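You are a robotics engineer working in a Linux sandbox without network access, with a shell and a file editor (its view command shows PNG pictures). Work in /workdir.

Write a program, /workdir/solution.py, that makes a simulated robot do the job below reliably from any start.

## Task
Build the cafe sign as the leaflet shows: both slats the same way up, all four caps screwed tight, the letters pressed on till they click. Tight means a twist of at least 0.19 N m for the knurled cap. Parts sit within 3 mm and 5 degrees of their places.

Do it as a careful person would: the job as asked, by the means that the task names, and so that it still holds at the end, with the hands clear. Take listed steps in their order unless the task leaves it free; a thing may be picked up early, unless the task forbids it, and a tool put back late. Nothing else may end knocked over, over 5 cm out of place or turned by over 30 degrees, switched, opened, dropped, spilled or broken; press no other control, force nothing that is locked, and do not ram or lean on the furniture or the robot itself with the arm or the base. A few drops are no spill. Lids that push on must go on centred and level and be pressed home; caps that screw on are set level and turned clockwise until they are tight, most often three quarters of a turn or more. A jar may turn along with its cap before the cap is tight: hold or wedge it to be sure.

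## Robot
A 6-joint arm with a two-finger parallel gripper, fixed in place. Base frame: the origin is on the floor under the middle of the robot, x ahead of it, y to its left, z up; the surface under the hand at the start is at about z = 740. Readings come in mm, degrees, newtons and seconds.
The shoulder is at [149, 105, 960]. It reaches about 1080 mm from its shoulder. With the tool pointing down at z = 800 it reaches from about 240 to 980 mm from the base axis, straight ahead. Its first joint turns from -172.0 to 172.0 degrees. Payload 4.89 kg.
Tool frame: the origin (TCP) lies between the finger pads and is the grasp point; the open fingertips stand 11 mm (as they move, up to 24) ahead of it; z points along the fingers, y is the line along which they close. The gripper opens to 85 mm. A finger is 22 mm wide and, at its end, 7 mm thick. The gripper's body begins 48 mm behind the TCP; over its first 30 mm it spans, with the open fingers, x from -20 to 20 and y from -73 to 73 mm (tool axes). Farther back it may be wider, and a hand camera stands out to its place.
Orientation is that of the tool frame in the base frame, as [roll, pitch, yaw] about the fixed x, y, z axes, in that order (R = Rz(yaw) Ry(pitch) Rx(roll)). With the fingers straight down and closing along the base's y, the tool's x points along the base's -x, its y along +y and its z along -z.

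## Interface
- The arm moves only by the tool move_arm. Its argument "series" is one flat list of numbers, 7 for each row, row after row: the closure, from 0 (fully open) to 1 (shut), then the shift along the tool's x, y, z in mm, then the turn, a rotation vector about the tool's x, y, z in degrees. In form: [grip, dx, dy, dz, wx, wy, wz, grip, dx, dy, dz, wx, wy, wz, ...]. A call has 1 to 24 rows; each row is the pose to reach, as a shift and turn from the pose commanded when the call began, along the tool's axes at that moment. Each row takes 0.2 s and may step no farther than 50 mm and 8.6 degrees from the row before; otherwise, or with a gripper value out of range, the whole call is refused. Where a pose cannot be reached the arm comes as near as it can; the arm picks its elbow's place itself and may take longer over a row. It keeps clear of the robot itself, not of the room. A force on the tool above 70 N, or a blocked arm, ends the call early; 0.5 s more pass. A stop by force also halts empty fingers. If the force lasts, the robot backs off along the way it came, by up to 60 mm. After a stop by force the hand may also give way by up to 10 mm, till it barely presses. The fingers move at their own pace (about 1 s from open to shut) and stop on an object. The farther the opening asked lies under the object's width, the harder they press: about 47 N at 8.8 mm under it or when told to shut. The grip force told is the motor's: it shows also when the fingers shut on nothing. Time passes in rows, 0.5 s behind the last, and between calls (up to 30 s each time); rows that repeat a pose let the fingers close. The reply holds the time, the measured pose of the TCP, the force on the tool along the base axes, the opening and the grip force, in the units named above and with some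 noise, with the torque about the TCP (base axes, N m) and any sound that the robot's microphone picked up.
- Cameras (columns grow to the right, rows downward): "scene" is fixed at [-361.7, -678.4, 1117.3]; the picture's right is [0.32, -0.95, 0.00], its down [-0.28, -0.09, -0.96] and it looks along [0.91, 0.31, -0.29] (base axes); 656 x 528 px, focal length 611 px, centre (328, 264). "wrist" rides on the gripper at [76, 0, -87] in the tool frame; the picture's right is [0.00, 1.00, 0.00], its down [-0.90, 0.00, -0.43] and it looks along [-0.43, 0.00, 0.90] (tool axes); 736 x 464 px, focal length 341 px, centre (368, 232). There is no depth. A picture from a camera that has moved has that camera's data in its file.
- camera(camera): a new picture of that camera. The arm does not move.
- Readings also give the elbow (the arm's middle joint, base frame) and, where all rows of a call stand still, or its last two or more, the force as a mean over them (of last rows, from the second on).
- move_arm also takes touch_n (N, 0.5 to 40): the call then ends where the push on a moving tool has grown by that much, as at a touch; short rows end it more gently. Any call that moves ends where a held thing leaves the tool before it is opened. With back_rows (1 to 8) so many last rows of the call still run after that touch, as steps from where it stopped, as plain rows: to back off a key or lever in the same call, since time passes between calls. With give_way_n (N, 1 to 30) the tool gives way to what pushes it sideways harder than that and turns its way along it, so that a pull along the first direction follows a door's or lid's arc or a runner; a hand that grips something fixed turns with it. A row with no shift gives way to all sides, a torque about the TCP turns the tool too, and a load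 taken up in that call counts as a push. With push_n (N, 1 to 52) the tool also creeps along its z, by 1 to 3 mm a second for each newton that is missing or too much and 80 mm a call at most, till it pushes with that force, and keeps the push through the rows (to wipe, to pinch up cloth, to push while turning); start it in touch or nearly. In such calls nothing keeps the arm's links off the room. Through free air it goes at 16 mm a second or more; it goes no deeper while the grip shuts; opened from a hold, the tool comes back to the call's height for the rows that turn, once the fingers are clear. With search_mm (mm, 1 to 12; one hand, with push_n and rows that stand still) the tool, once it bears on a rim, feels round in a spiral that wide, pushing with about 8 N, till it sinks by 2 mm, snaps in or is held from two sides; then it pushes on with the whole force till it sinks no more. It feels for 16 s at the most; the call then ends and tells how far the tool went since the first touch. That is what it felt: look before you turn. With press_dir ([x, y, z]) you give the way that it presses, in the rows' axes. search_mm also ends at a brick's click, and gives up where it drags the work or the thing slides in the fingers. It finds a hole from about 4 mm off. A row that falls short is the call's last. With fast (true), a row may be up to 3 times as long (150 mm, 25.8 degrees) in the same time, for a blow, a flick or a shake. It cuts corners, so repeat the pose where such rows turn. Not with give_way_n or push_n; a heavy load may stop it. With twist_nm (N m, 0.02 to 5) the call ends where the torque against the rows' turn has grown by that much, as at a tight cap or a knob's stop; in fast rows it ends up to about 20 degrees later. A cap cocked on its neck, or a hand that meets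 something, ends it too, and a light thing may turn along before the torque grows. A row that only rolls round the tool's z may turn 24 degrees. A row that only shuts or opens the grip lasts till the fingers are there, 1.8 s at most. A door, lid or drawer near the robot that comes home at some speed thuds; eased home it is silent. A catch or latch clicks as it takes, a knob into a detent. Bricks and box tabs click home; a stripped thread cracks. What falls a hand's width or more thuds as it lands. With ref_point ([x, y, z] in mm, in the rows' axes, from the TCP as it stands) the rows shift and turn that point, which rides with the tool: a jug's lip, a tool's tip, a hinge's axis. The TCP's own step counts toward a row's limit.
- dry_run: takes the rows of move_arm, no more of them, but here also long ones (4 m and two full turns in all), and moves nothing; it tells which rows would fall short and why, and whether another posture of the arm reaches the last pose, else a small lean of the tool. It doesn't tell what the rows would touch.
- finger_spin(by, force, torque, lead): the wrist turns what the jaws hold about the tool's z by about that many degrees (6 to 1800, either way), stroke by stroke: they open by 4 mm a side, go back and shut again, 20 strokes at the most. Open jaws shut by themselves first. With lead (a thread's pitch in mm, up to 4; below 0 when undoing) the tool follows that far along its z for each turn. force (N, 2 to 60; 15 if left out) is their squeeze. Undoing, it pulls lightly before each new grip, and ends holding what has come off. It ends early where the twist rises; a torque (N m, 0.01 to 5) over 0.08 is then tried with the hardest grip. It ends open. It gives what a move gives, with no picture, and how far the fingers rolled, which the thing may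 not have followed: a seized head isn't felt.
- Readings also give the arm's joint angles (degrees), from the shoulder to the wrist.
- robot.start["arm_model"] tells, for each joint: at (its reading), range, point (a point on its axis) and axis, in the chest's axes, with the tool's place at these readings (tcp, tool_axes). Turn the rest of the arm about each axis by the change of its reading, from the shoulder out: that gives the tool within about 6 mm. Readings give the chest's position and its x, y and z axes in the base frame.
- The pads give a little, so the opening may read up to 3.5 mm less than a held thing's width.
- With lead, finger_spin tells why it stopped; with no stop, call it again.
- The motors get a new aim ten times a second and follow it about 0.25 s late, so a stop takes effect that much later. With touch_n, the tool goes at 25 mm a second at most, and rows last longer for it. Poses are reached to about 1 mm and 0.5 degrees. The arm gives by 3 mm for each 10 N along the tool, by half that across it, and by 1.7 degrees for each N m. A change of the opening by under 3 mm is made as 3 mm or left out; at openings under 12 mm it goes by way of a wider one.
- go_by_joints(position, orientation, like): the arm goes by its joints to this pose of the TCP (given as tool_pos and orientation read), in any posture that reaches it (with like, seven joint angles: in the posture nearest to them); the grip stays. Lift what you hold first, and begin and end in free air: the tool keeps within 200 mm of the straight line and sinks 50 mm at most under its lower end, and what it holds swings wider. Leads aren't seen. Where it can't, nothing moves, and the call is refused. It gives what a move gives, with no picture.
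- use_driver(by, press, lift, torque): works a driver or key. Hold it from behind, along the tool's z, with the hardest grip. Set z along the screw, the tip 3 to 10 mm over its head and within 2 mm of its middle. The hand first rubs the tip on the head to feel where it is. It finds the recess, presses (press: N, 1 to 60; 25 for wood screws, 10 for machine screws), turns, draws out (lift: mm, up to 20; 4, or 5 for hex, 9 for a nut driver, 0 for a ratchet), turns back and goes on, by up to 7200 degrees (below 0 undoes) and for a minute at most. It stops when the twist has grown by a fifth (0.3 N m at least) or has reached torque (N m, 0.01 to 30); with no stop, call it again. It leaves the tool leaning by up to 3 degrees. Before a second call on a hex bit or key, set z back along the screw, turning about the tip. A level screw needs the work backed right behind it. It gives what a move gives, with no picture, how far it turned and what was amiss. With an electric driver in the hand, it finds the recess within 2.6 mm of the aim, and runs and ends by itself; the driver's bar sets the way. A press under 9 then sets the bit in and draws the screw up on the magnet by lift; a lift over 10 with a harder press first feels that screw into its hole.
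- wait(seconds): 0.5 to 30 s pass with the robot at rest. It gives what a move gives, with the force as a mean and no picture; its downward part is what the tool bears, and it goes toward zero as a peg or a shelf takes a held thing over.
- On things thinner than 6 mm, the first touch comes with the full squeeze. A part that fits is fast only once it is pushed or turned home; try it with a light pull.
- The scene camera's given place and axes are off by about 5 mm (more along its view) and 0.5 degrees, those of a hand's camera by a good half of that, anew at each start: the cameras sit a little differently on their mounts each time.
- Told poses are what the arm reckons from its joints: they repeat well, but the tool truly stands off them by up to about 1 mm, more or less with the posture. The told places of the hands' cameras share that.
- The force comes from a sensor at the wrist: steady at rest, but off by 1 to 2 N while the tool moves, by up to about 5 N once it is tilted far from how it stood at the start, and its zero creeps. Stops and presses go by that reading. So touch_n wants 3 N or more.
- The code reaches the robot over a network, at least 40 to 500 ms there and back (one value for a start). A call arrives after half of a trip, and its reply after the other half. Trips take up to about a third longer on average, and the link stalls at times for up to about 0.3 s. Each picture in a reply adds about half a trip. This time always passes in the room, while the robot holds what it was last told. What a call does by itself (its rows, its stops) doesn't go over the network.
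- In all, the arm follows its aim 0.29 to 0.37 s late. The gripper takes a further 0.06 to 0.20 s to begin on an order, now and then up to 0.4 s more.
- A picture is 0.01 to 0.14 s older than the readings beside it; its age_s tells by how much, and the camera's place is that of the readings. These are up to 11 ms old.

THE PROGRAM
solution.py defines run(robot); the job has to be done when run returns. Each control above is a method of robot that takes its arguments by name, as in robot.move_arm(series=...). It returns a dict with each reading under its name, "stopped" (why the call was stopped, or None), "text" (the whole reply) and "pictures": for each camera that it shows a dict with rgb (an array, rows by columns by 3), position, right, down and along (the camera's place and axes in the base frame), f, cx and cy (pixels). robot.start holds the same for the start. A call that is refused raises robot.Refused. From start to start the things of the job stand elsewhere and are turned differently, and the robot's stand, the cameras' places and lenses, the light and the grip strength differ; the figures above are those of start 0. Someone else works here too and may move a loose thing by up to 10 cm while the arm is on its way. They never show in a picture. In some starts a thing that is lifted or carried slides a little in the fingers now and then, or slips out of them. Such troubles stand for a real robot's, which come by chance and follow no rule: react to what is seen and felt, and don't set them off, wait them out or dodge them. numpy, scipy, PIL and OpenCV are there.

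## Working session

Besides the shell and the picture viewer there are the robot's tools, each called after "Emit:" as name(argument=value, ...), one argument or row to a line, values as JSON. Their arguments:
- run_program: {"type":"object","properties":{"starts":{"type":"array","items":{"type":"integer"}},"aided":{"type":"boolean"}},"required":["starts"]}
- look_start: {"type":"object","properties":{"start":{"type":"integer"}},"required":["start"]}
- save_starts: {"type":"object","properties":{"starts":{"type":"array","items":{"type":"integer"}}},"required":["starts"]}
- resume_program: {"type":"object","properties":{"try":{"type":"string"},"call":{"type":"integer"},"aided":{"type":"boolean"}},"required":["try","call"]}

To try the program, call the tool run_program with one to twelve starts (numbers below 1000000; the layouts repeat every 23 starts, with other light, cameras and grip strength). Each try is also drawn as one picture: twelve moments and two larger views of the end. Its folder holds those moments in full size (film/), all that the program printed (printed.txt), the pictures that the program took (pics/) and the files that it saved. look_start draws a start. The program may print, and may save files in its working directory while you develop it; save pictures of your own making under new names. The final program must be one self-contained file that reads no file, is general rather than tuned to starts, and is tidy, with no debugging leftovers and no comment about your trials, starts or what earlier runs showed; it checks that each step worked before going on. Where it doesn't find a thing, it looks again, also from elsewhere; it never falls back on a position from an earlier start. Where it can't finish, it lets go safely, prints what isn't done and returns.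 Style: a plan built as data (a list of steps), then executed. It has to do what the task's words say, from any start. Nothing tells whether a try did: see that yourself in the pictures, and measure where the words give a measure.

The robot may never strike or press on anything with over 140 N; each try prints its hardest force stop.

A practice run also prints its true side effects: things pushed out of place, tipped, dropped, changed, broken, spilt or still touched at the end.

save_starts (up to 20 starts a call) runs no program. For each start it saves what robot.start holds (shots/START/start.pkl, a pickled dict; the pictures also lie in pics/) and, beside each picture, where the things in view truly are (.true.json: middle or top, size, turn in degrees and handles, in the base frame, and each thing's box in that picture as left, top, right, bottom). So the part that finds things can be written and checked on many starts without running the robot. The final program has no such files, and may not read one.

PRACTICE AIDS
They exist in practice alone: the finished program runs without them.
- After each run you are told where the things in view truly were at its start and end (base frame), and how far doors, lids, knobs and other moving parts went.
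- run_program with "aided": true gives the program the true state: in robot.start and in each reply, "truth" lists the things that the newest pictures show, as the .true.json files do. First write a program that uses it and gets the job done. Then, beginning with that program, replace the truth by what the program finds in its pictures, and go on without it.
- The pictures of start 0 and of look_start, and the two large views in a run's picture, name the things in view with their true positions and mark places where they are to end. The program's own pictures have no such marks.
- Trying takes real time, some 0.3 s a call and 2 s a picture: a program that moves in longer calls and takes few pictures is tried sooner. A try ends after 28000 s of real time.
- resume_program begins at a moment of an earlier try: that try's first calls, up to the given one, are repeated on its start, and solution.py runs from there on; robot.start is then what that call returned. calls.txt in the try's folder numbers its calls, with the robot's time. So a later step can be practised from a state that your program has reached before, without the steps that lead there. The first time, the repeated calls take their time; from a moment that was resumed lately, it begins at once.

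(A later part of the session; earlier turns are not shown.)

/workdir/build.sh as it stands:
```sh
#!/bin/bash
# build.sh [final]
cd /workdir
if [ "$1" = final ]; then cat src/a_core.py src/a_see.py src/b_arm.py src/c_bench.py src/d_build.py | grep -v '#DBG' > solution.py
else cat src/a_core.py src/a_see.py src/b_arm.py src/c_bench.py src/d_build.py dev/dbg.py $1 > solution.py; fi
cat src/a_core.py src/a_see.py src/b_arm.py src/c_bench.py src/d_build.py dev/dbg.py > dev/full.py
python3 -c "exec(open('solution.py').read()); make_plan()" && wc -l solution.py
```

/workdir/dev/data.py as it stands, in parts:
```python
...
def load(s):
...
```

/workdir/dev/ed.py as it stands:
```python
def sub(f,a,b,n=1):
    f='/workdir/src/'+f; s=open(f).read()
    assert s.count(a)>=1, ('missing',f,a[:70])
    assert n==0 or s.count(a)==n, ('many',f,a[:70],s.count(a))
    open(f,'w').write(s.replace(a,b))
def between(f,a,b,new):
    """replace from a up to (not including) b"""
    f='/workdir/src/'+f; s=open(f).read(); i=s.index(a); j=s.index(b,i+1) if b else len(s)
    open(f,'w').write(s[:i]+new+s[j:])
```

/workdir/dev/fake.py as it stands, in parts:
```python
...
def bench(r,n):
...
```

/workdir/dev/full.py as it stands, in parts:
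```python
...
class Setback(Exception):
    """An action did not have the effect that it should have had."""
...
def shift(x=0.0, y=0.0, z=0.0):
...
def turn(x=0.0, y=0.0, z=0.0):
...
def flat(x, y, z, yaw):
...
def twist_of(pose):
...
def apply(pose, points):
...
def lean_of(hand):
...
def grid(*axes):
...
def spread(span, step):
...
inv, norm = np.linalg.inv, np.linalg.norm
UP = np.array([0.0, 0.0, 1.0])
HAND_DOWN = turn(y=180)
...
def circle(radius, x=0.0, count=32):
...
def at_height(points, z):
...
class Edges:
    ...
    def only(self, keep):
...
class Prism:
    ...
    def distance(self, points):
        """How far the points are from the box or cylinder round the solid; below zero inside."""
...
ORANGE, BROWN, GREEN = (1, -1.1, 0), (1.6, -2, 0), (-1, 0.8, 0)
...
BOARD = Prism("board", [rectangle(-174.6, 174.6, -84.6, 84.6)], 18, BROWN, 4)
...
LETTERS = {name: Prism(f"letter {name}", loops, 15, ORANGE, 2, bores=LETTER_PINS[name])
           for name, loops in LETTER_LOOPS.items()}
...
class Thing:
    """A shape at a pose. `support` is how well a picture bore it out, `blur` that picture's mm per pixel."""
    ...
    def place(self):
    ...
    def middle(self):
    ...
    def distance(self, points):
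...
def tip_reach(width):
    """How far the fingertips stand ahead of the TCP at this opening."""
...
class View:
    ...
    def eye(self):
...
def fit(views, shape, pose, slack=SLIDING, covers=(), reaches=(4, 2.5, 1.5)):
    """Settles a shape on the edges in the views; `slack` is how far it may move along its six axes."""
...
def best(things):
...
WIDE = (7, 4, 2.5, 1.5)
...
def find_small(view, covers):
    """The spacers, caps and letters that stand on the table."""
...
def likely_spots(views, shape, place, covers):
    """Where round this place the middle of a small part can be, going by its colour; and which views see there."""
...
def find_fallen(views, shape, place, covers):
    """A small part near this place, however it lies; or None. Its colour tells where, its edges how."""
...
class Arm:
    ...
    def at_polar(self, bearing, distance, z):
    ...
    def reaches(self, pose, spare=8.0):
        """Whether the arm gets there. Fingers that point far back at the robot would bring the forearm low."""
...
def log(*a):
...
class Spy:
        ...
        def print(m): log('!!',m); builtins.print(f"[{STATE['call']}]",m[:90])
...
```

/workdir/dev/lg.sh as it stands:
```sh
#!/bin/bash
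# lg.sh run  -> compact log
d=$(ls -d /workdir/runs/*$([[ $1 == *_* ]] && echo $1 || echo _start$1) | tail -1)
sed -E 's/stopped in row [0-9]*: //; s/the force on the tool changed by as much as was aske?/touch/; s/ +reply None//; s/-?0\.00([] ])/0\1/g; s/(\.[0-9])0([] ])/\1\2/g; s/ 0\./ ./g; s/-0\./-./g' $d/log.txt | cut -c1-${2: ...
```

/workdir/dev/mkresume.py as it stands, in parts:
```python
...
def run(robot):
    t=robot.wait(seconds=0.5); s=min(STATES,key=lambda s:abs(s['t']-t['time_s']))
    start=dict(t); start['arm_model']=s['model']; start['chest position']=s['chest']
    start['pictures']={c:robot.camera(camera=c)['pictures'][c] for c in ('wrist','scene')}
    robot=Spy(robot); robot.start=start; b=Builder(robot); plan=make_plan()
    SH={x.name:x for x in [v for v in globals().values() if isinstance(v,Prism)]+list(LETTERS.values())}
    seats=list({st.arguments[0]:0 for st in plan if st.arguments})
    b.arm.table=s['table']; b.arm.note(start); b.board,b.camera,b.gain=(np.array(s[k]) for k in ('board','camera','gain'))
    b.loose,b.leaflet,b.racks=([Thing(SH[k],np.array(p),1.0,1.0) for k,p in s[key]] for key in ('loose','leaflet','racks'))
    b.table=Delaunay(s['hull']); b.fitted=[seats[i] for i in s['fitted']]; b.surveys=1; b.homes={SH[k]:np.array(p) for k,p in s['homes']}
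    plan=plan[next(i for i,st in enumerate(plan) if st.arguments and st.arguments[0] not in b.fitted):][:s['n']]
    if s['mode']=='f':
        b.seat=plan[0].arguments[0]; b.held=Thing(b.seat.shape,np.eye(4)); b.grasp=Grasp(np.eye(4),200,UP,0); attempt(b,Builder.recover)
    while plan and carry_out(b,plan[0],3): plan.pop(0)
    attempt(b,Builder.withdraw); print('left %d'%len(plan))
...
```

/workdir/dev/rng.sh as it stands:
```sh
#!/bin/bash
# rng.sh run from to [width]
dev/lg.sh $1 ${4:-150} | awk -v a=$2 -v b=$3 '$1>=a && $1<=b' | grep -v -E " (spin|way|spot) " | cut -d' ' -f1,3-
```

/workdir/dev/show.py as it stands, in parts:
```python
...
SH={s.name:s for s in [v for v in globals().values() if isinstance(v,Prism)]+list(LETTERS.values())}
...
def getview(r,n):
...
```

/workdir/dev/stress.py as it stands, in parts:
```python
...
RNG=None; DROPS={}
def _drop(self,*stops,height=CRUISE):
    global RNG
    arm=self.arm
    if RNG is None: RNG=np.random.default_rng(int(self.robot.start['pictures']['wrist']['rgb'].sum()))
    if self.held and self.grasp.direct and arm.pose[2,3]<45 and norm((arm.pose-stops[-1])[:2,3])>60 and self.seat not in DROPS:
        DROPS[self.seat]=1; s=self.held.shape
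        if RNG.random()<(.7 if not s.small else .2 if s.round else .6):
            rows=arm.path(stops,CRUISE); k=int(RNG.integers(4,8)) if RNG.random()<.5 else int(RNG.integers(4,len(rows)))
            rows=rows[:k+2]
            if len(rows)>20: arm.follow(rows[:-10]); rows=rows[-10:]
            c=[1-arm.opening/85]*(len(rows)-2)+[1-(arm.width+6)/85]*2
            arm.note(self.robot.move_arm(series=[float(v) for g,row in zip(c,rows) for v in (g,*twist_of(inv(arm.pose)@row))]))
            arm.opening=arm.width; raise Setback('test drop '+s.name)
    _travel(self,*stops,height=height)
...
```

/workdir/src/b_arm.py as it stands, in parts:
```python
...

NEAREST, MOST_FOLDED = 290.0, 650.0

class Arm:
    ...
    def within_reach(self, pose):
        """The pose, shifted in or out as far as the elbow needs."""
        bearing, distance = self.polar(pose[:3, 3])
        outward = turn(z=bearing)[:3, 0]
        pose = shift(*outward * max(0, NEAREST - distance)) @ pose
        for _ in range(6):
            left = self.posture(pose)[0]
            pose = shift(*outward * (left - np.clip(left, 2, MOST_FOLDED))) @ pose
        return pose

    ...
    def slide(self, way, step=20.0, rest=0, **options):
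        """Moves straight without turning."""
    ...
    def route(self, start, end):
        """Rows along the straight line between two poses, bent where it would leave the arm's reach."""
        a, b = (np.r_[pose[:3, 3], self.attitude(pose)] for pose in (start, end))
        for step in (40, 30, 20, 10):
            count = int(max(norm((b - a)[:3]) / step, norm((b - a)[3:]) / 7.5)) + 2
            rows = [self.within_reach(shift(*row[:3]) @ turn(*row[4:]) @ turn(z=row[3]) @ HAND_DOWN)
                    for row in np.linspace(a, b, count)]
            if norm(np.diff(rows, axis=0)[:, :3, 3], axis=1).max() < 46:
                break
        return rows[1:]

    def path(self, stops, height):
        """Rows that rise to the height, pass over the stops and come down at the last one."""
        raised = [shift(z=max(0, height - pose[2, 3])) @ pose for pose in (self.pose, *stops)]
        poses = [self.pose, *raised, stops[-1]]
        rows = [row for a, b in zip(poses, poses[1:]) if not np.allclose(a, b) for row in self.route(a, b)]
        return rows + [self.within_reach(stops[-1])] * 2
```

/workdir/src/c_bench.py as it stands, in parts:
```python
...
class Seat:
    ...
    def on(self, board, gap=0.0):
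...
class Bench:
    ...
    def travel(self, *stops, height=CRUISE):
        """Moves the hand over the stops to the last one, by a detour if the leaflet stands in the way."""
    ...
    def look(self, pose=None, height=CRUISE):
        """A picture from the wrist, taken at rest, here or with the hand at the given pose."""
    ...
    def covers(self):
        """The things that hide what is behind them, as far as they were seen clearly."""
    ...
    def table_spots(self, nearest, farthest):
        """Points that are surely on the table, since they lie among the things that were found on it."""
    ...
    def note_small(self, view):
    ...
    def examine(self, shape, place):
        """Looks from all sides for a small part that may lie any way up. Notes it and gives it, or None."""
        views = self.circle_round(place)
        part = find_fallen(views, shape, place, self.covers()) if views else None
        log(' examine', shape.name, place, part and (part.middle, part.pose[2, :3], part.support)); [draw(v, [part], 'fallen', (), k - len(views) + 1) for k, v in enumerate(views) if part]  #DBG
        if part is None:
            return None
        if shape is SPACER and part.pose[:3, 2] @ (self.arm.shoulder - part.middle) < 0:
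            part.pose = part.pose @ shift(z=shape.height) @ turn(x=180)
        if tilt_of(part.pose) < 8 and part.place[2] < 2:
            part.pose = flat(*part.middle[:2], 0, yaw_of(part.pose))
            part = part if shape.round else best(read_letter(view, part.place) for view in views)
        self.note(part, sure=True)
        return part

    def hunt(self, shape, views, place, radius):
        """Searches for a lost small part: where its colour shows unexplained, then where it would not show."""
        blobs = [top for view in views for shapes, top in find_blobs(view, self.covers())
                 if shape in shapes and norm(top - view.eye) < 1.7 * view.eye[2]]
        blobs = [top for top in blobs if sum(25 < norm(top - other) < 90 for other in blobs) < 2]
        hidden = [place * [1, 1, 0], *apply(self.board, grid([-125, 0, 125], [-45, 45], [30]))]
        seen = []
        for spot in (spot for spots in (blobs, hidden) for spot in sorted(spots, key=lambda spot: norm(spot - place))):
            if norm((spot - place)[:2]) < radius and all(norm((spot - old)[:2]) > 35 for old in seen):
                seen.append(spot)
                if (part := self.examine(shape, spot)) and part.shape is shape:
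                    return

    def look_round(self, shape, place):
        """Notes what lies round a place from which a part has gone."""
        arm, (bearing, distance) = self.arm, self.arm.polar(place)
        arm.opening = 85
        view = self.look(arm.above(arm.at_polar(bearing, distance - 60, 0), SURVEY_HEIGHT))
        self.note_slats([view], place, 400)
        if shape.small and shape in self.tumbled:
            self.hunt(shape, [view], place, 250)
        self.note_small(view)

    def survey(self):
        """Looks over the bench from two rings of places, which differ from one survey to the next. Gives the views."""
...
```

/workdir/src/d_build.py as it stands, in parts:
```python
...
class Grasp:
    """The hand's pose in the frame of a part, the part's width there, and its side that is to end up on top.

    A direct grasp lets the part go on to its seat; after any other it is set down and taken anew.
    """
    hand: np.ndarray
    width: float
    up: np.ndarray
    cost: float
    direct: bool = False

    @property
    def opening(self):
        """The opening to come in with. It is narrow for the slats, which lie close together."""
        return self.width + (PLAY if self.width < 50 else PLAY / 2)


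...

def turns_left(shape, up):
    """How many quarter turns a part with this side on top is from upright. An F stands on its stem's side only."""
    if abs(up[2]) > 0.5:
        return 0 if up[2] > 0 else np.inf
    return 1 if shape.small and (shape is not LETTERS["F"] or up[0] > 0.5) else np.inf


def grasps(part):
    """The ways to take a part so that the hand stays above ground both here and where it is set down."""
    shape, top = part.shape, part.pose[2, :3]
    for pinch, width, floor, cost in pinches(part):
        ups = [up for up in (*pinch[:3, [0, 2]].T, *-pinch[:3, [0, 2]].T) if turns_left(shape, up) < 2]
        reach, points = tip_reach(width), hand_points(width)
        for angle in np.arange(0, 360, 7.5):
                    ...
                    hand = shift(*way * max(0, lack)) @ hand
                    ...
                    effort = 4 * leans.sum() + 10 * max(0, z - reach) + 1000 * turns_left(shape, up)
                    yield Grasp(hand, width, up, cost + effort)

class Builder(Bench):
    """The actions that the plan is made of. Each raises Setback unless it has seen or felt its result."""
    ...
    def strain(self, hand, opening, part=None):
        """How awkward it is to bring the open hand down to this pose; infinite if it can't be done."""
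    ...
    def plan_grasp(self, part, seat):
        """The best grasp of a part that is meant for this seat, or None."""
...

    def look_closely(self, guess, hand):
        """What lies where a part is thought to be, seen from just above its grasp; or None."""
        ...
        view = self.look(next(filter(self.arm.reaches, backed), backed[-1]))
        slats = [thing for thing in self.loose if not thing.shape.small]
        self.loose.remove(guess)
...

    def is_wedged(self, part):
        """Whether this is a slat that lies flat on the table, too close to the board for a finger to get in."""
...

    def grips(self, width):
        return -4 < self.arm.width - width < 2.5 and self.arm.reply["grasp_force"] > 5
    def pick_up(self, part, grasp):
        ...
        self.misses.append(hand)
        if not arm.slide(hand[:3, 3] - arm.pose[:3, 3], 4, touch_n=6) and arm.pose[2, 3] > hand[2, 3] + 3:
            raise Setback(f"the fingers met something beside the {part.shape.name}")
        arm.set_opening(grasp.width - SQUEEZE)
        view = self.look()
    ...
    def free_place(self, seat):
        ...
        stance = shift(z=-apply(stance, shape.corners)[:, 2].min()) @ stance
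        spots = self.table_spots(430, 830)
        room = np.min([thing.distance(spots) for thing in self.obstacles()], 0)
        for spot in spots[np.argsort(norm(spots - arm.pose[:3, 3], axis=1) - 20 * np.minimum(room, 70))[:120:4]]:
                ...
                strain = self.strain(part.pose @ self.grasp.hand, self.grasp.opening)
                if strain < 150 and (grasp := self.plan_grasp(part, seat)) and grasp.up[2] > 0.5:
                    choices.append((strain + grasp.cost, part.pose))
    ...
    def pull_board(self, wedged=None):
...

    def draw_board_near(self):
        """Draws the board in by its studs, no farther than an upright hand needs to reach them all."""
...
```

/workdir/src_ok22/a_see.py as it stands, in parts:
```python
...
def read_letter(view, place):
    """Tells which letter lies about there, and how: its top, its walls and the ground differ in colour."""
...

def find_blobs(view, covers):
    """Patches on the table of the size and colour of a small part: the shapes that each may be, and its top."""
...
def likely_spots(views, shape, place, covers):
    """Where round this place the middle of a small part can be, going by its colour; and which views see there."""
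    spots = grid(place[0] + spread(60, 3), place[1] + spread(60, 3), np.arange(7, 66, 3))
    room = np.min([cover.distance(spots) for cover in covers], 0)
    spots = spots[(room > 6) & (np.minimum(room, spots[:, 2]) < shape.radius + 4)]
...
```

```bash
cd /workdir; for d in runs/02[12]_* runs/023_* runs/028_*; do awk -v d=${d:5} '/STEP/{s=$0} /held thing left/{print d, s " | " $0}' $d/log.txt | sed -E 's/ [0-9]+s p[0-9]+ STEP//; s/reply None stopped in//; s/: the held thing left the tool[^[]*/ /; s/\] \[.*/]/; s/ +/ /g; s/ [0-9]+s p[0-9]+//' | cut -c1-120; done
```

```text
021_start53 627 press the letter A till it clicks | 642 row 3 [390.10 600.20 822.00]
021_start55 46 put a spacer on the upper left stud | 55 row 14 [276.90 559.60 834.30]
021_start55 46 put a spacer on the upper left stud | 55 !! Setback: the arm was stopped on its way (stopped in row 14 
021_start55 462 set a cap on the lower right stud | 471 row 5 [426.70 502.50 840.30]
021_start55 462 set a cap on the lower right stud | 471 !! Setback: the arm was stopped on its way (stopped in row 5 
021_start55 586 set the letter A on its pins | 595 row 10 [448.10 554.20 840.90]
021_start55 586 set the letter A on its pins | 595 !! Setback: the arm was stopped on its way (stopped in row 10 
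021_start55 708 press the letter E till it clicks | 724 row 3 [428.90 709.40 821.70]
021_start57 591 set the letter A on its pins | 604 row 13 [709.50 515.80 840.00]
021_start57 591 set the letter A on its pins | 604 !! Setback: the arm was stopped on its way (stopped in row 13 
021_start59 565 press the letter E till it clicks | 572 row 3 [372.70 586.70 822.00]
021_start65 880 press the letter A till it clicks | 887 row 3 [344.50 514.80 822.30]
021_start65 939 press the letter E till it clicks | 955 row 3 [407.70 592.40 822.70]
021_start67 297 set a cap on the lower left stud | 310 row 6 [644.20 273.50 839.00]
021_start67 297 set a cap on the lower left stud | 310 !! Setback: the arm was stopped on its way (stopped in row 6 
021_start67 452 set a cap on the lower right stud | 473 row 13 [697.50 517.40 837.50]
021_start67 452 set a cap on the lower right stud | 473 !! Setback: the arm was stopped on its way (stopped in row 13 
021_start77 71 put a spacer on the upper right stud | 80 row 4 [729.10 261.40 840.30]
021_start77 71 put a spacer on the upper right stud | 80 !! Setback: the arm was stopped on its way (stopped in row 4 
022_start102 613 press the letter A till it clicks | 628 row 3 [317.50 508.20 821.80]
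022_start81 459 set the letter A on its pins | 474 row 14 [749.40 446.40 784.40]
022_start81 459 set the letter A on its pins | 474 !! Setback: the arm was stopped on its way (stopped in row 14 
022_start81 561 press the letter F till it clicks | 568 row 3 [495.50 644.70 822.20]
022_start86 655 press the letter A till it clicks | 671 row 3 [514.40 571.80 821.80]
022_start86 700 set the letter E on its pins | 713 row 11 [725.20 507.80 839.00]
022_start86 700 set the letter E on its pins | 713 !! Setback: the arm was stopped on its way (stopped in row 11 
022_start86 731 set the letter E on its pins | 772 row 4 [756.20 407.00 871.00]
022_start86 731 set the letter E on its pins | 772 !! Setback: the arm was stopped on its way (stopped in row 4 
022_start87 537 press the letter E till it clicks | 552 row 3 [414.20 581.00 822.30]
022_start89 511 press the letter F till it clicks | 524 row 3 [696.50 477.60 822.00]
022_start92 86 put a spacer on the lower left stud | 95 row 10 [439.80 -336.70 839.80]
022_start92 86 put a spacer on the lower left stud | 95 !! Setback: the arm was stopped on its way (stopped in row 10 
023_start120 135 put a spacer on the upper left stud | 199 row 2 [472.40 262.10 810.20]
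023_start121 102 put a spacer on the upper left stud | 121 row 4 [620.20 236.60 841.00]
023_start121 102 put a spacer on the upper left stud | 121 !! Setback: the arm was stopped on its way (stopped in row 4 
023_start129 757 press the letter C till it clicks | 772 row 3 [475.00 670.30 822.30]
023_start130 676 press the letter C till it clicks | 691 row 3 [418.80 719.00 821.90]
023_start135 703 set the letter C on its pins | 745 row 5 [603.60 349.00 839.40]
023_start135 703 set the letter C on its pins | 745 !! Setback: the arm was stopped on its way (stopped in row 5 
028_start127 264 lay the white slat on the upper studs | 273 row 2 [388.70 681.80 785.10]
028_start127 278 lay the white slat on the upper studs | 287 row 2 [345.70 639.30 785.60]
028_start151 637 press the letter C till it clicks | 652 row 3 [366.50 438.30 822.20]
028_start151 652 set the letter A on its pins | 672 row 8 [544.80 470.00 840.20]
028_start151 652 set the letter A on its pins | 672 !! Setback: the arm was stopped on its way (stopped in row 8 
```

```bash
cd /workdir && f(){ echo "== $1"; dev/rng.sh $1 $2 $3 ${5:-135} | grep -v -E "spot|leaflet|STEP" | head -$4; }; f 127 244 280 12; f 120 389 428 5; f 143 245 278 5; f 148 328 380 9 170; f 132 501 516 4 200
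```

```text
== 127
244 p67 !! Setback: test drop white slat
250 p68  slat teal slat [232.35 867.76 16.0 0 0 47.81] .73
250 p68  slat white slat [376.62 664.81 19.22 .47 .48 48.99] .97
253 p69  board [0.24 .09 .03] 1.00
256 p70  slat teal slat [232.27 867.7 16.0 0 0 46.51] .85
256 p70  slat white slat [377.43 664.57 19.01 .15 .34 48.94] 1.00
256 p70  approach white slat [376.62 664.81 19.22] .65 [[white slat [0.8 -.23 -.2] 1.0]]
261 p71  gripped .36 40.2 .9 [-.28 2.81 .5] .99 [188.68 -4.7]
261 p71 !! Setback: the fingers did not get the white slat
267 p72  board [0.18 .11 -.01] .98
270 p73  slat teal slat [232.79 867.65 16.0 0 0 47.11] 1.00
270 p73  slat white slat [375.38 666.4 19.06 .18 .32 49.43] 1.00
== 120
389 p103 !! Setback: test drop teal slat
395 p104  board [-.14 .25 -.03] .77
401 p106  board [0.15 -.42 -.03] .77
401 p106  check teal slat [1.15 -1.19 3.76 .03 -.55 -.25] .05
404 p107  slat teal slat [584.76 109.08 11.07 31.72 -2.56 -8.74] .48
== 143
245 p66 !! Setback: test drop white slat
251 p67  board [0.19 1.32 -.02] .85
251 p67  check white slat [0.49 -2.95 -7.83 .45 2.84 -.27] .27
254 p68  slat teal slat [701.9 545.87 16.0 0 0 -2.24] .73
257 p69  board [-.06 -1.39 0] .96
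== 148
328 p85 !! Setback: test drop teal slat
334 p86  board [0.03 -.11 0] .94
334 p86  check teal slat [-1.74 -.46 .17 .54 -1.06 .67] .26
340 p88  board [-.09 -.28 .01] .89
361 p95 survey 7 [359.67 485.9 0 0 0 28.2] [[letter F 416.0 194.0 .94] [letter E 615.0 276.0 .65] [cap 473.0 242.0 .79] [cap 509.0 400 .92] [cap 675.0 158.0 .88] [ca
361 p95 !! Setback: no teal slat was found where the hand can take it
367 p96  board [0.02 -.15 .02] .81
374 p98    short [251.0 309.7 305.47] [64.61 389.87 305.0] [412.26 22.14] [36.6 -20.3 0 120.7 100.4 89.9 -22.2]
380 p99  board [0 -.08 0] .87
== 132
511 p145    short [252.8 303.7 305.19] [124.47 384.62 305.0] [414.73 21.86] [35.8 -21.0 0 121.4 100.6 90.2 -21.8]
515 p145    short [253.1 303.6 305.19] [24.83 448.63 305.0] [415.08 21.83] [35.8 -21.0 0 121.4 100.6 90.1 -21.9]
```

```bash
cd /workdir && export OMP_NUM_THREADS=1 OPENBLAS_NUM_THREADS=1; f(){ echo "== $1"; dev/rng.sh $1 $2 $3 ${5:-125} | grep -E "examine|gripped|set down|!!|approach|short" | head -$4; }; f 132 201 500 14; f 141 781 1100 14; f 146 590 760 12; python3 - <<'EOF'
import pickle,numpy as np
for n in (17,10,8,0):
    s=pickle.load(open(f'shots/{n}/start.pkl','rb')); m=s['arm_model']; print(n,np.round(m['point'][0]),s['chest position'],np.round(s['chest axes'][0],2),m['range'][1])
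EOF
```

```text
== 132
201 p59 !! Setback: test drop spacer
222 p65  examine spacer [631.9 476.88 30] [[664.49 446.11 26.85] [1.0 0 .01] .96]
235 p69  examine spacer [664.49 446.11 26.85] [[664.8 446.3 27.07] [1.0 0 -.01] .89]
240 p70  gripped 31.15 17.7 38.4 [0.38 .77 .19] 1.0 [196.79 80.17]
243 p70  set down [0.17 .83 1.81 .18 .48 .03] [748.55 426.23 0] 60.50
256 p74  examine spacer [748.55 426.23 10] [[749.63 426.82 10.65] [0 0 1.0] .98]
259 p75  approach spacer [749.63 426.82 0] 0 [[spacer [0.45 .58 0] 1.0]]
266 p76  gripped 0 17.9 39.7 [-.29 .81 0] 1.0 [114.36 -2.31]
297 p83  examine spacer [684.47 348.83 10] [[687.03 345.55 10.61] [0 0 -1.0] 1.0]
300 p84  approach spacer [687.03 345.55 0] 0 [[spacer [0.23 .46 0] 1.0]]
305 p85  gripped 0 18.4 42.3 [0.12 .42 0] .98 [211.39 1.93]
358 p99  examine spacer [54.81 776.92 15.0] None
371 p103  examine spacer [350.02 1033.93 15.0] None
383 p107  examine spacer [99.03 1047.79 15.0] None
== 141
781 p171 !! Setback: test drop letter C
799 p176  examine letter C [803.79 83.29 15.0] None
812 p180  examine letter C [768.1 104.6 0] [[801.54 83.01 6.68] [-.02 -.01 1.0] .93]
825 p184  examine letter C [681.9 92.28 30] None
838 p188  examine letter C [690.42 216.99 30] None
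851 p192  examine letter C [673.39 -32.43 30] None
864 p196  examine letter C [592.11 98.41 30] None
877 p200  examine letter C [600.63 223.12 30] None
890 p204  examine letter C [583.6 -26.3 30] None
903 p208  examine letter C [626.49 -397.58 7.5] None
918 p213  examine letter C [628.56 -399.93 15.0] None
931 p217  examine letter C [819.49 -251.0 7.5] None
946 p222  examine letter C [815.85 -250.07 15.0] None
959 p226  examine letter C [629.85 -400.07 15.0] None
== 146
590 p112 !! Setback: test drop letter F
608 p117  examine letter F [715.31 416.31 15.0] [[715.68 419.47 8.5] [0.03 -.02 -1.0] 1.11]
642 p128  examine letter F [476.24 405.16 7.5] [[475.23 404.38 8.18] [0 0 1.0] .82]
655 p132  examine letter F [717.07 419.18 7.5] [[715.64 419.37 8.43] [0.02 -.01 -1.0] 1.1]
668 p136  examine letter F [545.76 551.57 0] None
681 p140  examine letter F [513.09 520.62 30] None
694 p144  examine letter F [578.43 582.51 30] None
707 p148  examine letter F [664.39 491.76 30] None
720 p152  examine letter F [492.47 673.26 30] None
733 p156  examine letter F [599.05 429.87 30] None
746 p160  examine letter F [427.13 611.37 30] None
746 p160 !! Setback: no letter F was found where the hand can take it
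17 [60.  0.  0.] [0.1, -0.1, 960.1] [1. 0. 0.] [-95.0, 112.0]
10 [60.  0.  0.] [-0.0, 0.1, 960.0] [1. 0. 0.] [-95.0, 112.0]
8 [60.  0.  0.] [0.1, -0.0, 959.9] [1. 0. 0.] [-95.0, 112.0]
0 [60.  0.  0.] [-0.0, 0.1, 960.0] [1. 0. 0.] [-95.0, 112.0]
```

```bash
cd /workdir && export OMP_NUM_THREADS=1 OPENBLAS_NUM_THREADS=1; dev/rng.sh 132 0 500 330 | grep -E "survey" | sed -E 's/\[(cap|letter|teal|white)[^]]*\] ?//g'; dev/rng.sh 132 50 200 125 | grep -E "examine|gripped|set down|!!|approach|short|STEP"; dev/rng.sh 132 384 500 125 | grep examine;  python3 dev/show.py 3 0.33 127:71 120:107 143:68 148:88 141:180 132:140
```

```text
24 p8 survey 8 [510.81 528.27 0 0 0 -41.26] [[spacer 513.0 165.0 1.0] [spacer 609.0 126.0 1.0] [spacer 622.0 295.0 1.0] [spacer 684.0 349.0 .99] [cap
345 p95 survey 7 [509.56 525.91 0 0 0 -41.58] []
51 p16 STEP choose the top of the sign
54 p17 STEP have all studs within reach
54 p17 STEP put a spacer on the upper left stud
57 p18  approach spacer [608.89 126.49 0] 0 [[spacer [-.36 -3.06 0] .87]]
62 p19  gripped 0 17.7 42.0 [0.21 .2 0] 1.0 [367.55 .73]
63 p19 !! Setback: test drop spacer
81 p24  examine spacer [478.7 492.47 30] None
94 p28  examine spacer [538.47 559.77 30] None
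107 p32  examine spacer [572.17 409.47 30] None
120 p36  examine spacer [385.24 575.48 30] None
133 p40  examine spacer [631.93 476.76 30] None
146 p44  examine spacer [445.0 642.77 30] None
146 p44 STEP put a spacer on the upper left stud
159 p48  examine spacer [513.02 164.89 10] [[513.98 161.19 10.65] [-.01 0 -1.0] 1.0]
162 p49  approach spacer [513.98 161.19 0] 0 [[spacer [0.33 .25 0] .82]]
167 p50  gripped 0 17.2 42.0 [0.2 .5 0] .98 [449.88 -3.75]
180 p53 STEP put a spacer on the upper right stud
192 p57  examine spacer [622.77 289.84 10] [[621.51 289.29 10.74] [0 .01 1.0] .98]
195 p58  approach spacer [621.51 289.29 0] 0 [[spacer [0.17 .16 0] 1.0]]
200 p59  gripped 0 18.4 41.1 [0.38 .41 0] .98 [297.25 4.69]
396 p111  examine spacer [1128.41 168.05 15.0] None
396 p111  examine spacer [1200.41 240.05 15.0] None
409 p115  examine spacer [754.58 -193.69 15.0] None
409 p115  examine spacer [1286.41 326.05 15.0] None
422 p119  examine spacer [509.56 525.91 0] None
435 p123  examine spacer [479.69 492.25 30] None
448 p127  examine spacer [539.42 559.57 30] None
461 p131  examine spacer [445.92 642.53 30] None
474 p135  examine spacer [386.19 575.21 30] None
487 p139  examine spacer [573.2 409.29 30] None
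500 p143  examine spacer [632.93 476.62 30] None
```

View /workdir/dev/a.jpg

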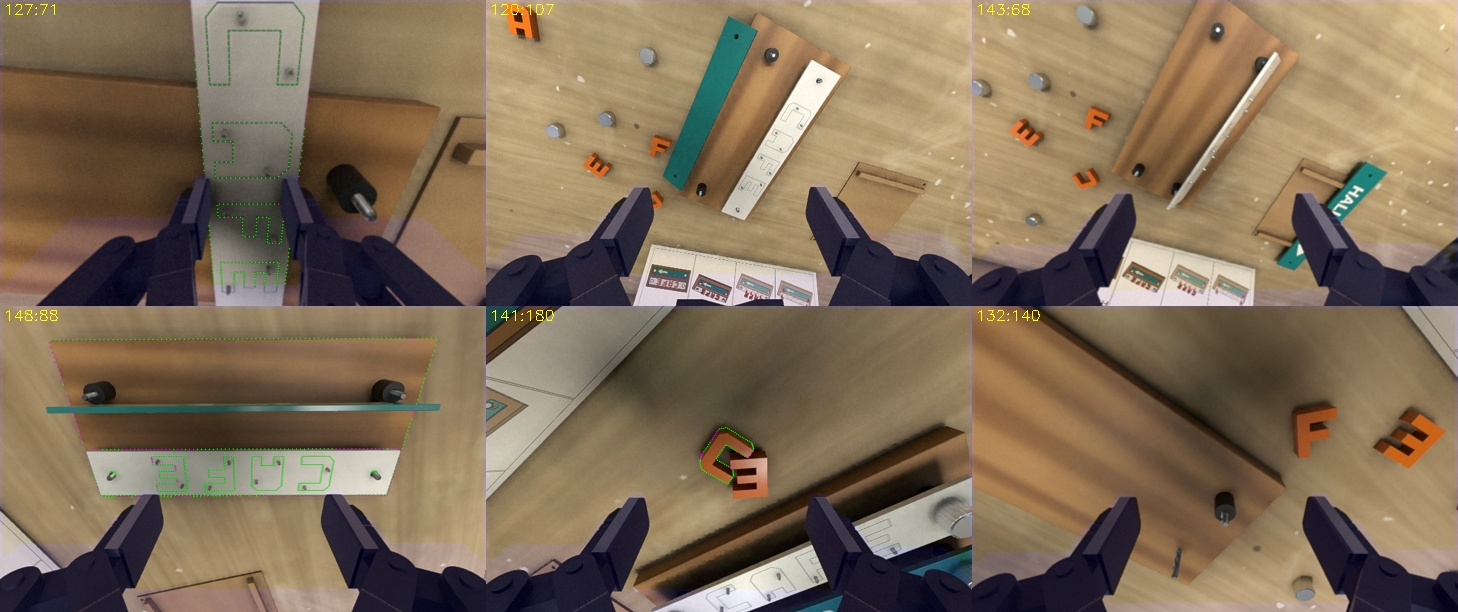

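```bash
cd /workdir && for d in runs/0*; do [ -f $d/log.txt ] && awk '/STEP/{s=$0} /held thing left|no longer in/ && /!!/{print s}' $d/log.txt; done | grep -o -E "spacer|slat|cap|letter" | sort | uniq -c; echo carries; for d in runs/0*; do [ -f $d/log.txt ] && awk '/STEP/{s=$0} / gripped /{print s}' $d/log.txt; done | grep -o -E "spacer|slat|cap|letter" | sort | uniq -c; grep -h " short " runs/0*/log.txt | cut -d' ' -f4- | cut -c1-150 | sort -u -k2,2 | head; python3 - <<'EOF'
import pickle,numpy as np
for n in (17,10,8,15,0):
    s=pickle.load(open(f'shots/{n}/start.pkl','rb')); print(n,np.round(s['pictures']['scene']['position']),s['joint angles'])
print(s['arm_model']['range'])
EOF
ls runs/028_start132/film | head -20
```

```text
      5 cap
      8 letter
      2 slat
      8 spacer
carries
    164 cap
    149 letter
    150 slat
    257 spacer
   short [134.80 384.60 305.09] [380.73 221.49 305.00] [394.86 21.98] [59.10 -15.80 0.00 118.10 102.60 90.20 -22.00]
   short [249.60 312.00 304.74] [56.05 389.88 305.00] [410.61 22.05] [37.30 -19.90 0.00 120.50 100.40 90.20 -22.10]
   short [251.00 309.70 305.47] [64.61 389.87 305.00] [412.26 22.14] [36.60 -20.30 0.00 120.70 100.40 89.90 -22.20]
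   short [252.80 303.70 305.19] [124.47 384.62 305.00] [414.73 21.86] [35.80 -21.00 0.00 121.40 100.60 90.20 -21.80]
   short [253.10 303.60 305.19] [24.83 448.63 305.00] [415.08 21.83] [35.80 -21.00 0.00 121.40 100.60 90.10 -21.90]
17 [ 700. -421. 1300.] [69.3, 11.3, 0.0, 89.2, 100.5, 90.0, 69.3]
10 [-442.  550. 1297.] [-16.0, 0.0, 0.0, 111.7, 111.7, 90.0, -16.0]
8 [-322.  680. 1086.] [21.8, -11.2, 0.0, 110.5, 99.3, 90.0, 21.8]
15 [ 967. -228. 1256.] [43.8, -0.9, 0.0, 106.9, 106.0, 90.0, 43.7]
0 [-362. -678. 1117.] [-40.4, 2.5, 0.0, 99.6, 102.1, 90.0, -40.5]
[[-170.0, 170.0], [-95.0, 112.0], [0.0, 0.0], [2.0, 164.0], [-66.0, 273.0], [-170.0, 170.0], [-175.0, 175.0]]
00_0s.png
01_36s.png
02_82s.png
03_121s.png
04_177s.png
05_256s.png
06_358s.png
07_494s.png
08_678s.png
09_799s.png
10_936s.png
11_1096s.png
```

```bash
cd /workdir && for d in runs/0*; do [ -f $d/log.txt ] && awk -v d=$d '/STEP/{s=$0} /held thing left|no longer in/ && s~/slat/{print d, p; print "    " $0} {p=$0}' $d/log.txt; done | sed -E 's/the held thing left the tool[^[]*/left /' | cut -c1-170 | head; echo; echo natural drops: distance from pick, from board; python3 - <<'EOF'
import glob,re,numpy as np
for f in sorted(glob.glob('runs/0*/log.txt')):
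    L=open(f).read().splitlines()
    for i,l in enumerate(L):
        if 'held thing left' in l and '!!' in l:
            row=re.search(r'row (\d+)',l).group(1); c=int(l.split()[0]); C=open(f.replace('log.txt','calls.txt')).read().splitlines()
            print(f[5:17],row,C[c-1][:70] if c<=len(C) else '')
EOF
```

```text
runs/017_start38 200 355s p49  gripped 45.00 24.40 43.40 [0.00 0.22 -0.30] 1.00 [167.52 -17.83]
    201 357s p49    reply None stopped in row 6: left [583.90 240.90 854.30] [0.10 1.30 0.70] [-0.19 -0.06 0.14] 12.80
runs/017_start38 201 357s p49    reply None stopped in row 6: left [583.90 240.90 854.30] [0.10 1.30 0.70] [-0.19 -0.06 0.14] 12.80
    201 357s p49 !! the arm was stopped on its way (stopped in row 6: left 
runs/017_start39 272 437s p58  gripped 45.00 24.50 40.50 [-0.31 -0.27 -0.17] 1.00 [16.87 -51.71]
    273 439s p58    reply None stopped in row 6: left [634.70 573.70 854.80] [0.60 -0.50 0.10] [0.02 0.05 -0.03] 12.70
runs/017_start39 273 439s p58    reply None stopped in row 6: left [634.70 573.70 854.80] [0.60 -0.50 0.10] [0.02 0.05 -0.03] 12.70
    273 439s p58 !! the arm was stopped on its way (stopped in row 6: left 
runs/025_start118 10 323s p2    way [0.28 -0.61 -0.54] [-0.00 0.07 -0.19]
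    12 328s p2    reply None stopped in row 2: left [542.40 292.30 770.60] [-0.80 -1.80 4.70] [0.13 0.06 -0.05] 38.90

natural drops: distance from pick, from board
015_start1/l 19 101 155.4 s move_arm
016_start10/ 6 97 164.2 s move_arm
016_start3/l 7 372 782.9 s move_arm
016_start3/l 5 477 993.1 s move_arm
016_start5/l 6 205 396.6 s move_arm
017_start38/ 6 201 357.1 s move_arm
017_start39/ 6 273 439.3 s move_arm
018_start10/ 6 429 844.0 s wait
021_start55/ 14 55 101.3 s move_arm
021_start55/ 5 471 938.1 s move_arm
021_start55/ 10 595 1178.5 s move_arm
021_start57/ 13 604 1203.7 s move_arm
021_start67/ 6 310 554.6 s move_arm
021_start67/ 13 473 867.8 s move_arm
021_start77/ 4 80 133.0 s move_arm
022_start81/ 14 474 904.4 s move_arm
022_start86/ 11 713 1298.9 s move_arm
022_start86/ 4 772 1415.0 s move_arm
022_start92/ 10 95 174.4 s move_arm
023_start121 4 121 235.9 s move_arm
023_start135 5 745 1600.1 s move_arm
028_start151 8 672 1327.9 s move_arm
```

```bash
cd /workdir && cat > /tmp/e.py <<'EOF'
exec(open('/workdir/dev/ed.py').read())
# reach
sub('b_arm.py','''        pose = shift(*outward * max(0, NEAREST - distance)) @ pose
''','''        nearest = np.interp(pose[2, 3], (160, 305), (NEAREST, NEAREST_WHEN_HIGH))
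        pose = shift(*outward * max(0, nearest - distance)) @ pose
''')
sub('b_arm.py','NEAREST, MOST_FOLDED = 290.0, 650.0','NEAREST, NEAREST_WHEN_HIGH, MOST_FOLDED = 290.0, 425.0, 650.0')
between('b_arm.py','        for step in (40, 30, 20, 10):','    def path(','''        count = int(max(norm((b - a)[:3]) / 40, norm((b - a)[3:]) / 7.5)) + 2
        return [self.within_reach(shift(*row[:3]) @ turn(*row[4:]) @ turn(z=row[3]) @ HAND_DOWN)
                for row in np.linspace(a, b, count)[1:]]

''')
between('b_arm.py','        poses = [self.pose, *raised, stops[-1]]',None,'''        poses, rows = [self.pose, *raised, stops[-1]], [self.pose]
        for start, end in zip(poses, poses[1:]):
            for row in () if np.allclose(start, end) else self.route(start, end):
                back = (rows[-1] - row)[:3, 3]
                rows += [shift(*share * back) @ row for share in np.linspace(1, 0, int(norm(back) / 46) + 2)[1:]]
        return rows[1:] + rows[-1:] * 2
''')
# search window
sub('a_see.py','''    spots = grid(place[0] + spread(60, 3), place[1] + spread(60, 3), np.arange(7, 66, 3))
''','''    spots = grid(spread(75, 3), spread(75, 3), np.arange(7, 66, 3))
    spots = spots[norm(spots[:, :2], axis=1) < 77] + place * [1, 1, 0]
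''')
sub('c_bench.py','''            part = part if shape.round else best(read_letter(view, part.place) for view in views)
''','''            part = part if shape.round else reread_letter(views, part)
''')
sub('a_see.py','''def find_blobs(view, covers):''','''def reread_letter(views, letter):
    """The letter as the best view shows it; or another one, if that fits its place better."""
    readings = [read_letter(view, letter.place) for view in views]
    readings += [fit([view], letter.shape, letter.pose) for view in views]
    return max(readings, key=lambda reading: (norm(reading.place - letter.place) < 10, reading.support))


def find_blobs(view, covers):''')
# upside down
between('d_build.py','def turns_left(shape, up):','def grasps(part):','''def turns_left(shape, up):
    """How many quarter turns a part with this side on top is from upright. An F stands on its stem's side only."""
    if up[2] > 0.5:
        return 0
    if up[2] < -0.5 and shape.small:
        return 2
    return 1 if shape.small and (shape is not LETTERS["F"] or up[0] > 0.5) else np.inf


''')
sub('d_build.py','if turns_left(shape, up) < 2]','if turns_left(shape, up) < 3]')
sub('d_build.py','''(grasp := self.plan_grasp(part, seat)) and grasp.up[2] > 0.5:''','''(grasp := self.plan_grasp(part, seat)) and turns_left(shape, grasp.up) < turns:''')
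sub('d_build.py','''        spots = self.table_spots(430, 830)
''','''        spots, turns = self.table_spots(430, 830), max(1, turns_left(shape, self.grasp.up))
''')
# flush
sub('d_build.py','''    cost: float
    direct: bool = False
''','''    cost: float
    flush: bool
    direct: bool = False
''')
sub('d_build.py','''    A direct grasp lets''','''    In a flush grasp the fingertips come down on whatever the part lies on.
    A direct grasp lets''')
sub('d_build.py','yield Grasp(hand, width, up, cost + effort)','yield Grasp(hand, width, up, cost + effort, abs(floor) < 2)')
sub('d_build.py','''        if not arm.slide(hand[:3, 3] - arm.pose[:3, 3], 4, touch_n=6) and arm.pose[2, 3] > hand[2, 3] + 3:
            raise Setback(f"the fingers met something beside the {part.shape.name}")
''','''        touched = not arm.slide(hand[:3, 3] - arm.pose[:3, 3], 4, touch_n=6)
        if touched and arm.pose[2, 3] > hand[2, 3] + 3:
            raise Setback(f"the fingers met something beside the {part.shape.name}")
        if grasp.flush and not touched:
            arm.slide(-6 * UP, 1.5, rest=1, touch_n=4)
''')
between('d_build.py','    def look_closely(self, guess, hand):','        slats = [thing for thing in self.loose if not','''    def look_closely(self, guess, grasp):
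        """What lies where a part is thought to be, seen from just above its grasp; or None."""
        self.arm.opening, hand = grasp.opening, guess.pose @ grasp.hand
        backed = [hand @ shift(x, 0, -80) for x in (-30, 0)]
        view = self.look(next(filter(self.arm.reaches, backed), backed[-1]))
''')
between('d_build.py','    def is_wedged(self, part):','    def grips(self, width):','''    def drag_clear(self, part):
        """Lays the fingertips on a small part and draws it toward free room. Gives it as it lies then, or None."""
        arm, opening = self.arm, 14
        top = apply(part.pose, part.shape.corners)[:, 2].max()
        hands = [flat(*part.middle[:2], top - 3 + tip_reach(opening), yaw) @ HAND_DOWN for yaw in range(0, 360, 15)]
        hand = min(hands, key=lambda hand: self.strain(hand, opening, part))
        if self.strain(hand, opening, part) == np.inf:
            return None
        ways = at_height(circle(35, count=24), 0)
        room = sum(np.min([thing.distance(part.middle + share * ways) for thing in self.covers()], 0).clip(max=50)
                   for share in (0.3, 0.6, 1))
        way = ways[np.argmax(room - norm(part.middle + ways - arm.shoulder, axis=1) / 5)]
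        arm.opening = opening
        self.travel(shift(z=15) @ hand)
        if not arm.slide(-30 * UP, 2, touch_n=4):
            arm.slide(way, 5, push_n=5, touch_n=15)
        log(' drag', part.middle, way, arm.pose[:3, 3], arm.reply['force'])  #DBG
        arm.slide(20 * UP)
        return self.examine(part.shape, part.middle + way)

    def choose(self, seat, examined):
        """The likeliest of the things that may be this seat's part, a fallen one first, and its grasp if it has one."""
        guesses = [thing for thing in self.loose if thing.shape is seat.shape] or [
            thing for thing in self.loose if thing.shape.tone is seat.shape.tone is ORANGE and thing.blur > 0.8]

        def rank(guess, grasp):
            return not grasp, guess is not examined, guess.standing, (grasp.cost if grasp else 0) - 300 * guess.support

        choices = [(guess, self.plan_grasp(guess, seat)) for guess in guesses]
        return min(choices, key=lambda choice: rank(*choice), default=(None, None))

    def approach(self, seat):
        """Finds a part for the seat and makes sure of it from close by. Gives it with its grasp."""
        shape, views, hunted, examined = seat.shape, None, False, None
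        for _ in range(16):
            guess, grasp = self.choose(seat, examined)
            if not guess and not views:
                views = self.survey()
            elif not guess:
                if hunted or not shape.small:
                    break
                hunted, examined = True, self.hunt(shape, views, self.board[:3, 3], np.inf)
            elif shape.small and guess is not examined and (shape in self.tumbled or not grasp):
                self.loose.remove(guess)
                examined = self.examine(shape, guess.middle) or self.look_round(shape, guess.place)
            elif shape.small and not grasp:
                self.loose.remove(guess)
                examined = self.drag_clear(guess)
            elif not grasp:
                self.make_room(guess)
            elif guess is examined and not grasp.direct:
                return guess, grasp
            elif not (part := self.look_closely(guess, grasp)):
                self.look_round(shape, guess.place)
                self.tumbled.add(shape)
            elif part.shape is shape and (grasp := self.plan_grasp(part, seat)):
                return part, grasp
        raise Setback(f"no {shape.name} was found where the hand can take it")

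''')
sub('d_build.py','''    def draw_board_near(self):''','''    def make_room(self, slat):
        """Draws the board off a slat that lies on the table too close to it for a finger to get in."""
        wedged = slat.place[2] < 5 and Thing(BOARD, self.board).distance(slat.place) < 60
        if wedged:
            self.pull_board(slat)
            self.look_round(slat.shape, slat.place)
        else:
            self.loose.remove(slat)

    def draw_board_near(self):''')
sub('c_bench.py','''and part.shape is shape:
                    return
''','''and part.shape is shape:
                    return part
        return None
''')
sub('c_bench.py','''        if shape.small and shape in self.tumbled:
            self.hunt(shape, [view], place, 250)
        self.note_small(view)
''','''        part = self.hunt(shape, [view], place, 250) if shape.small and shape in self.tumbled else None
        self.note_small(view)
        return part
''')
sub('c_bench.py','from which a part has gone."""','from which a part has gone. Gives that part if a close search found it."""')
sub('c_bench.py','''                 if shape in shapes and norm(top - view.eye) < 1.7 * view.eye[2]]
''','''                 if shape in shapes and norm(top - view.eye) < 1.7 * view.eye[2]]
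''')
EOF
export OMP_NUM_THREADS=1 OPENBLAS_NUM_THREADS=1; python3 /tmp/e.py && sed -i 's/Grasp(np.eye(4),200,UP,0)/Grasp(np.eye(4),200,UP,0,False)/' dev/mkresume.py && ./build.sh && cat > dev/t27.py <<'EOF'
exec(open('dev/fake.py').read())
for r,n,sh,P in (('141',176,'letter C',[803.79,83.29,15]),('141',180,'letter C',[768.1,104.6,0]),('146',117,'letter F',[715,416,15]),('146',128,'letter F',[476,405,15]),('132',32,'spacer',[572.17,409.47,30]),('132',28,'spacer',[478.7,492.47,30])):
    b=bench(r,n); V=[getview(r,k) for k in range(n-3,n+1)]; b.circle_round=lambda p:V
    t=time.time(); p=b.examine(SH[sh],np.array(P,float)); print(r,n,p and (p.shape.name,twist_of(p.pose),p.support),round(time.time()-t,1))
    if p:
        t=time.time(); g=b.plan_grasp(p,b.seats[p.shape]); print('   grasp',g and (lean_of(p.pose@g.hand),g.width,g.up,g.cost,g.direct),round(time.time()-t,1))
    print('   near',[(t.shape.name,t.place.round(),round(t.support,2)) for t in b.loose if norm(t.place-P)<80])
EOF
python3 dev/t27.py
```

```text
1835 solution.py
0 0s p0  examine letter C [803.79 83.29 15.00] None
141 176 None 11.4
   near [('letter E', array([779.,  77.,   0.]), 1.0)]
0 0s p0  examine letter C [768.10 104.60 0.00] [[801.52 83.00 6.68] [-0.02 -0.01 1.00] 0.93]
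141 180 ('letter C', array([ 800.92,   83.59,    0.  ,   -0.  ,   -0.  , -159.91]), np.float64(0.8846153846153846)) 3.1
   grasp (np.float64(0.0), 40, array([0., 0., 1.]), np.float64(32.75311978535751), np.True_) 0.0
   near [('letter C', array([801.,  84.,   0.]), np.float64(0.88))]
0 0s p0  examine letter F [715.00 416.00 15.00] [[715.69 419.48 8.50] [0.03 -0.02 -1.00] 1.10]
146 117 ('letter F', array([ 715.55,  419.21,   16.  , -170.48,  -52.36,   -2.48]), np.float64(1.100868046283722)) 1.9
   grasp (np.float64(2.2861362498048834), 32, array([-0., -0., -1.]), np.float64(2797.7399293712047), np.False_) 0.1
   near [('letter F', array([716., 419.,  16.]), np.float64(1.1))]
0 0s p0  examine letter F [476.00 405.00 15.00] [[475.21 404.37 8.23] [0.00 0.00 1.00] 0.82]
146 128 ('letter E', array([ 475.95,  404.63,    0.  ,   -0.  ,   -0.  , -121.98]), np.float64(1.0)) 2.4
   grasp (np.float64(0.0), 40, array([0., 0., 1.]), np.float64(38.73243518397126), np.True_) 0.0
   near [('letter E', array([476., 405.,   0.]), np.float64(1.0))]
0 0s p0  examine spacer [572.17 409.47 30.00] [[507.93 423.65 28.60] [-0.00 0.01 1.00] 0.93]
132 32 ('spacer', array([507.91, 423.71,  18.6 ,   0.37,   0.09,   0.  ]), np.float64(0.9318181818181818)) 0.5
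   grasp (np.float64(0.3770575647818646), np.float64(18.840000000000003), array([0., 0., 1.]), np.float64(700.2671127892233), np.False_) 1.2
   near [('spacer', array([508., 424.,  19.]), np.float64(0.93))]
0 0s p0  examine spacer [478.70 492.47 30.00] [[507.08 423.65 28.94] [-0.01 0.00 1.00] 0.98]
132 28 ('spacer', array([507.02, 423.68,  18.94,   0.16,   0.34,   0.  ]), np.float64(0.9770114942528736)) 0.5
   grasp (np.float64(0.3743035780547359), np.float64(18.840000000000003), array([0., 0., 1.]), np.float64(689.5102236811041), np.False_) 1.2
   near [('spacer', array([507., 424.,  19.]), np.float64(0.98))]
```

```bash
cd /workdir && cat > dev/t28.py <<'EOF'
exec(open('dev/fake.py').read())
r,n,sh,P='141',176,'letter C',np.array([803.79,83.29,15])
b=bench(r,n); V=[getview(r,k) for k in range(n-3,n+1)]
E=[t for t in b.loose if t.shape.name=='letter E'][0]
C=Thing(SH[sh],flat(800.9,83.6,0,-160))
print([fit([v],C.shape,C.pose,covers=b.covers()).support for v in V])
e=fit(V,E.shape,E.pose,reaches=(12,)+WIDE); print(twist_of(e.pose),e.support)
sp,si=likely_spots(V,C.shape,P,b.covers()); print(len(sp),sp.min(0),sp.max(0),norm(sp-C.middle,axis=1).min())
E.pose=e.pose; p=find_fallen(V,C.shape,P,b.covers()); print(p and (p.middle,p.support))
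b.loose.remove(E); p=find_fallen(V,C.shape,P,b.covers()); print(p and (p.middle,p.support))
for v in V: print([(t.shape.name,t.place.round(),round(t.support,2)) for t in find_small(v,b.covers())])
EOF
export OMP_NUM_THREADS=1 OPENBLAS_NUM_THREADS=1; python3 dev/t28.py
```

```text
[np.float64(1.0), np.float64(0.9135802469135802), np.float64(0.9230769230769231), np.float64(0.9285714285714286)]
[772.02  77.17   0.     0.     0.    58.86] 0.8536036036036037
1731 [752.79  56.29   7.  ] [818.79 104.29  40.  ] 5.712985209152929
(array([801.25,  82.91,   6.71]), np.float64(0.9122807017543859))
(array([801.23,  82.92,   6.71]), np.float64(0.8571428571428571))
[('letter E', array([773.,  78.,   0.]), np.float64(0.81))]
[('letter E', array([772.,  78.,   0.]), np.float64(0.89))]
[('letter A', array([801.,  82.,   0.]), np.float64(0.59))]
[('letter E', array([773.,  77.,   0.]), np.float64(0.89))]
```

```bash
cd /workdir && cat > /tmp/e.py <<'EOF'
exec(open('/workdir/dev/ed.py').read())
sub('c_bench.py','''        part = find_fallen(views, shape, place, self.covers()) if views else None
''','''        if not views:
            return None
        for thing in self.loose:
            if thing.shape.small and thing.standing and thing.distance(place) < 60:
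                seen = fit(views, thing.shape, thing.pose, reaches=(12, *WIDE))
                thing.pose, thing.support = (seen if seen.support > 0.7 else thing).pose, seen.support
        part = find_fallen(views, shape, place, self.covers())
''')
sub('c_bench.py','''may lie any way up. Notes it and gives it, or None."""''','''may lie any way up, and at what it may have knocked aside.

        Notes the part and gives it, or None.
        """''')
EOF
export OMP_NUM_THREADS=1 OPENBLAS_NUM_THREADS=1; python3 /tmp/e.py && sed -i 's/(.7 if not s.small else .2 if s.round else .6)/(0 if not s.small else .35 if s.round else .8)/' dev/stress.py && cat >> dev/stress.py <<'EOF'
_choose=Builder.choose; FORCED=set()
def _ch(self,seat,examined):
    g,gr=_choose(self,seat,examined)
    if g and g is examined and not g.standing and seat not in FORCED and RNG is not None:
        FORCED.add(seat)
        if RNG.random()<.25: log('forced drag'); return g,None
    return g,gr
Builder.choose=_ch
EOF
./build.sh dev/stress.py && python3 dev/t27.py | grep -v -E "^0 " | cut -c1-120 | head -4; cat > dev/t29.py <<'EOF'
exec(open('dev/fake.py').read())
b=bench('146',100); a=b.arm; rng=np.random.default_rng(0); worst=[0,0]; n=0
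while n<400:
    P=[flat(*a.at_polar(rng.uniform(-70,110),rng.uniform(290,950),rng.uniform(20,320)),rng.uniform(-180,180))@turn(y=rng.uniform(-50,50)*(rng.random()<.4))@HAND_DOWN for _ in range(2)]
    if not all(a.reaches(p) for p in P): continue
    n+=1; a.pose=P[0]; rows=[P[0]]+a.path([P[1]],rng.choice([100,305]))
    T=np.array([twist_of(inv(x)@y) for x,y in zip(rows,rows[1:])]); worst=np.maximum(worst,[norm(T[:,:3],axis=1).max(),norm(T[:,3:],axis=1).max()])
    if P[1][2,3]<160: assert np.allclose(rows[-1],P[1],atol=1e-6)
print(worst)
EOF
python3 dev/t29.py
```

```text
1871 solution.py
141 176 ('letter C', array([ 801.51,   83.03,    0.  ,   -0.  ,   -0.  , -159.  ]), np.float64(0.9339622641509434)) 4.0
   grasp (np.float64(0.0), 40, array([0., 0., 1.]), np.float64(33.22751669469916), np.True_) 0.0
   near [('letter C', array([802.,  83.,   0.]), np.float64(0.93))]
141 180 ('letter C', array([ 801.81,   83.33,    0.  ,   -0.  ,   -0.  , -159.81]), np.float64(0.8867924528301887)) 3.9
[45.98  7.83]
```

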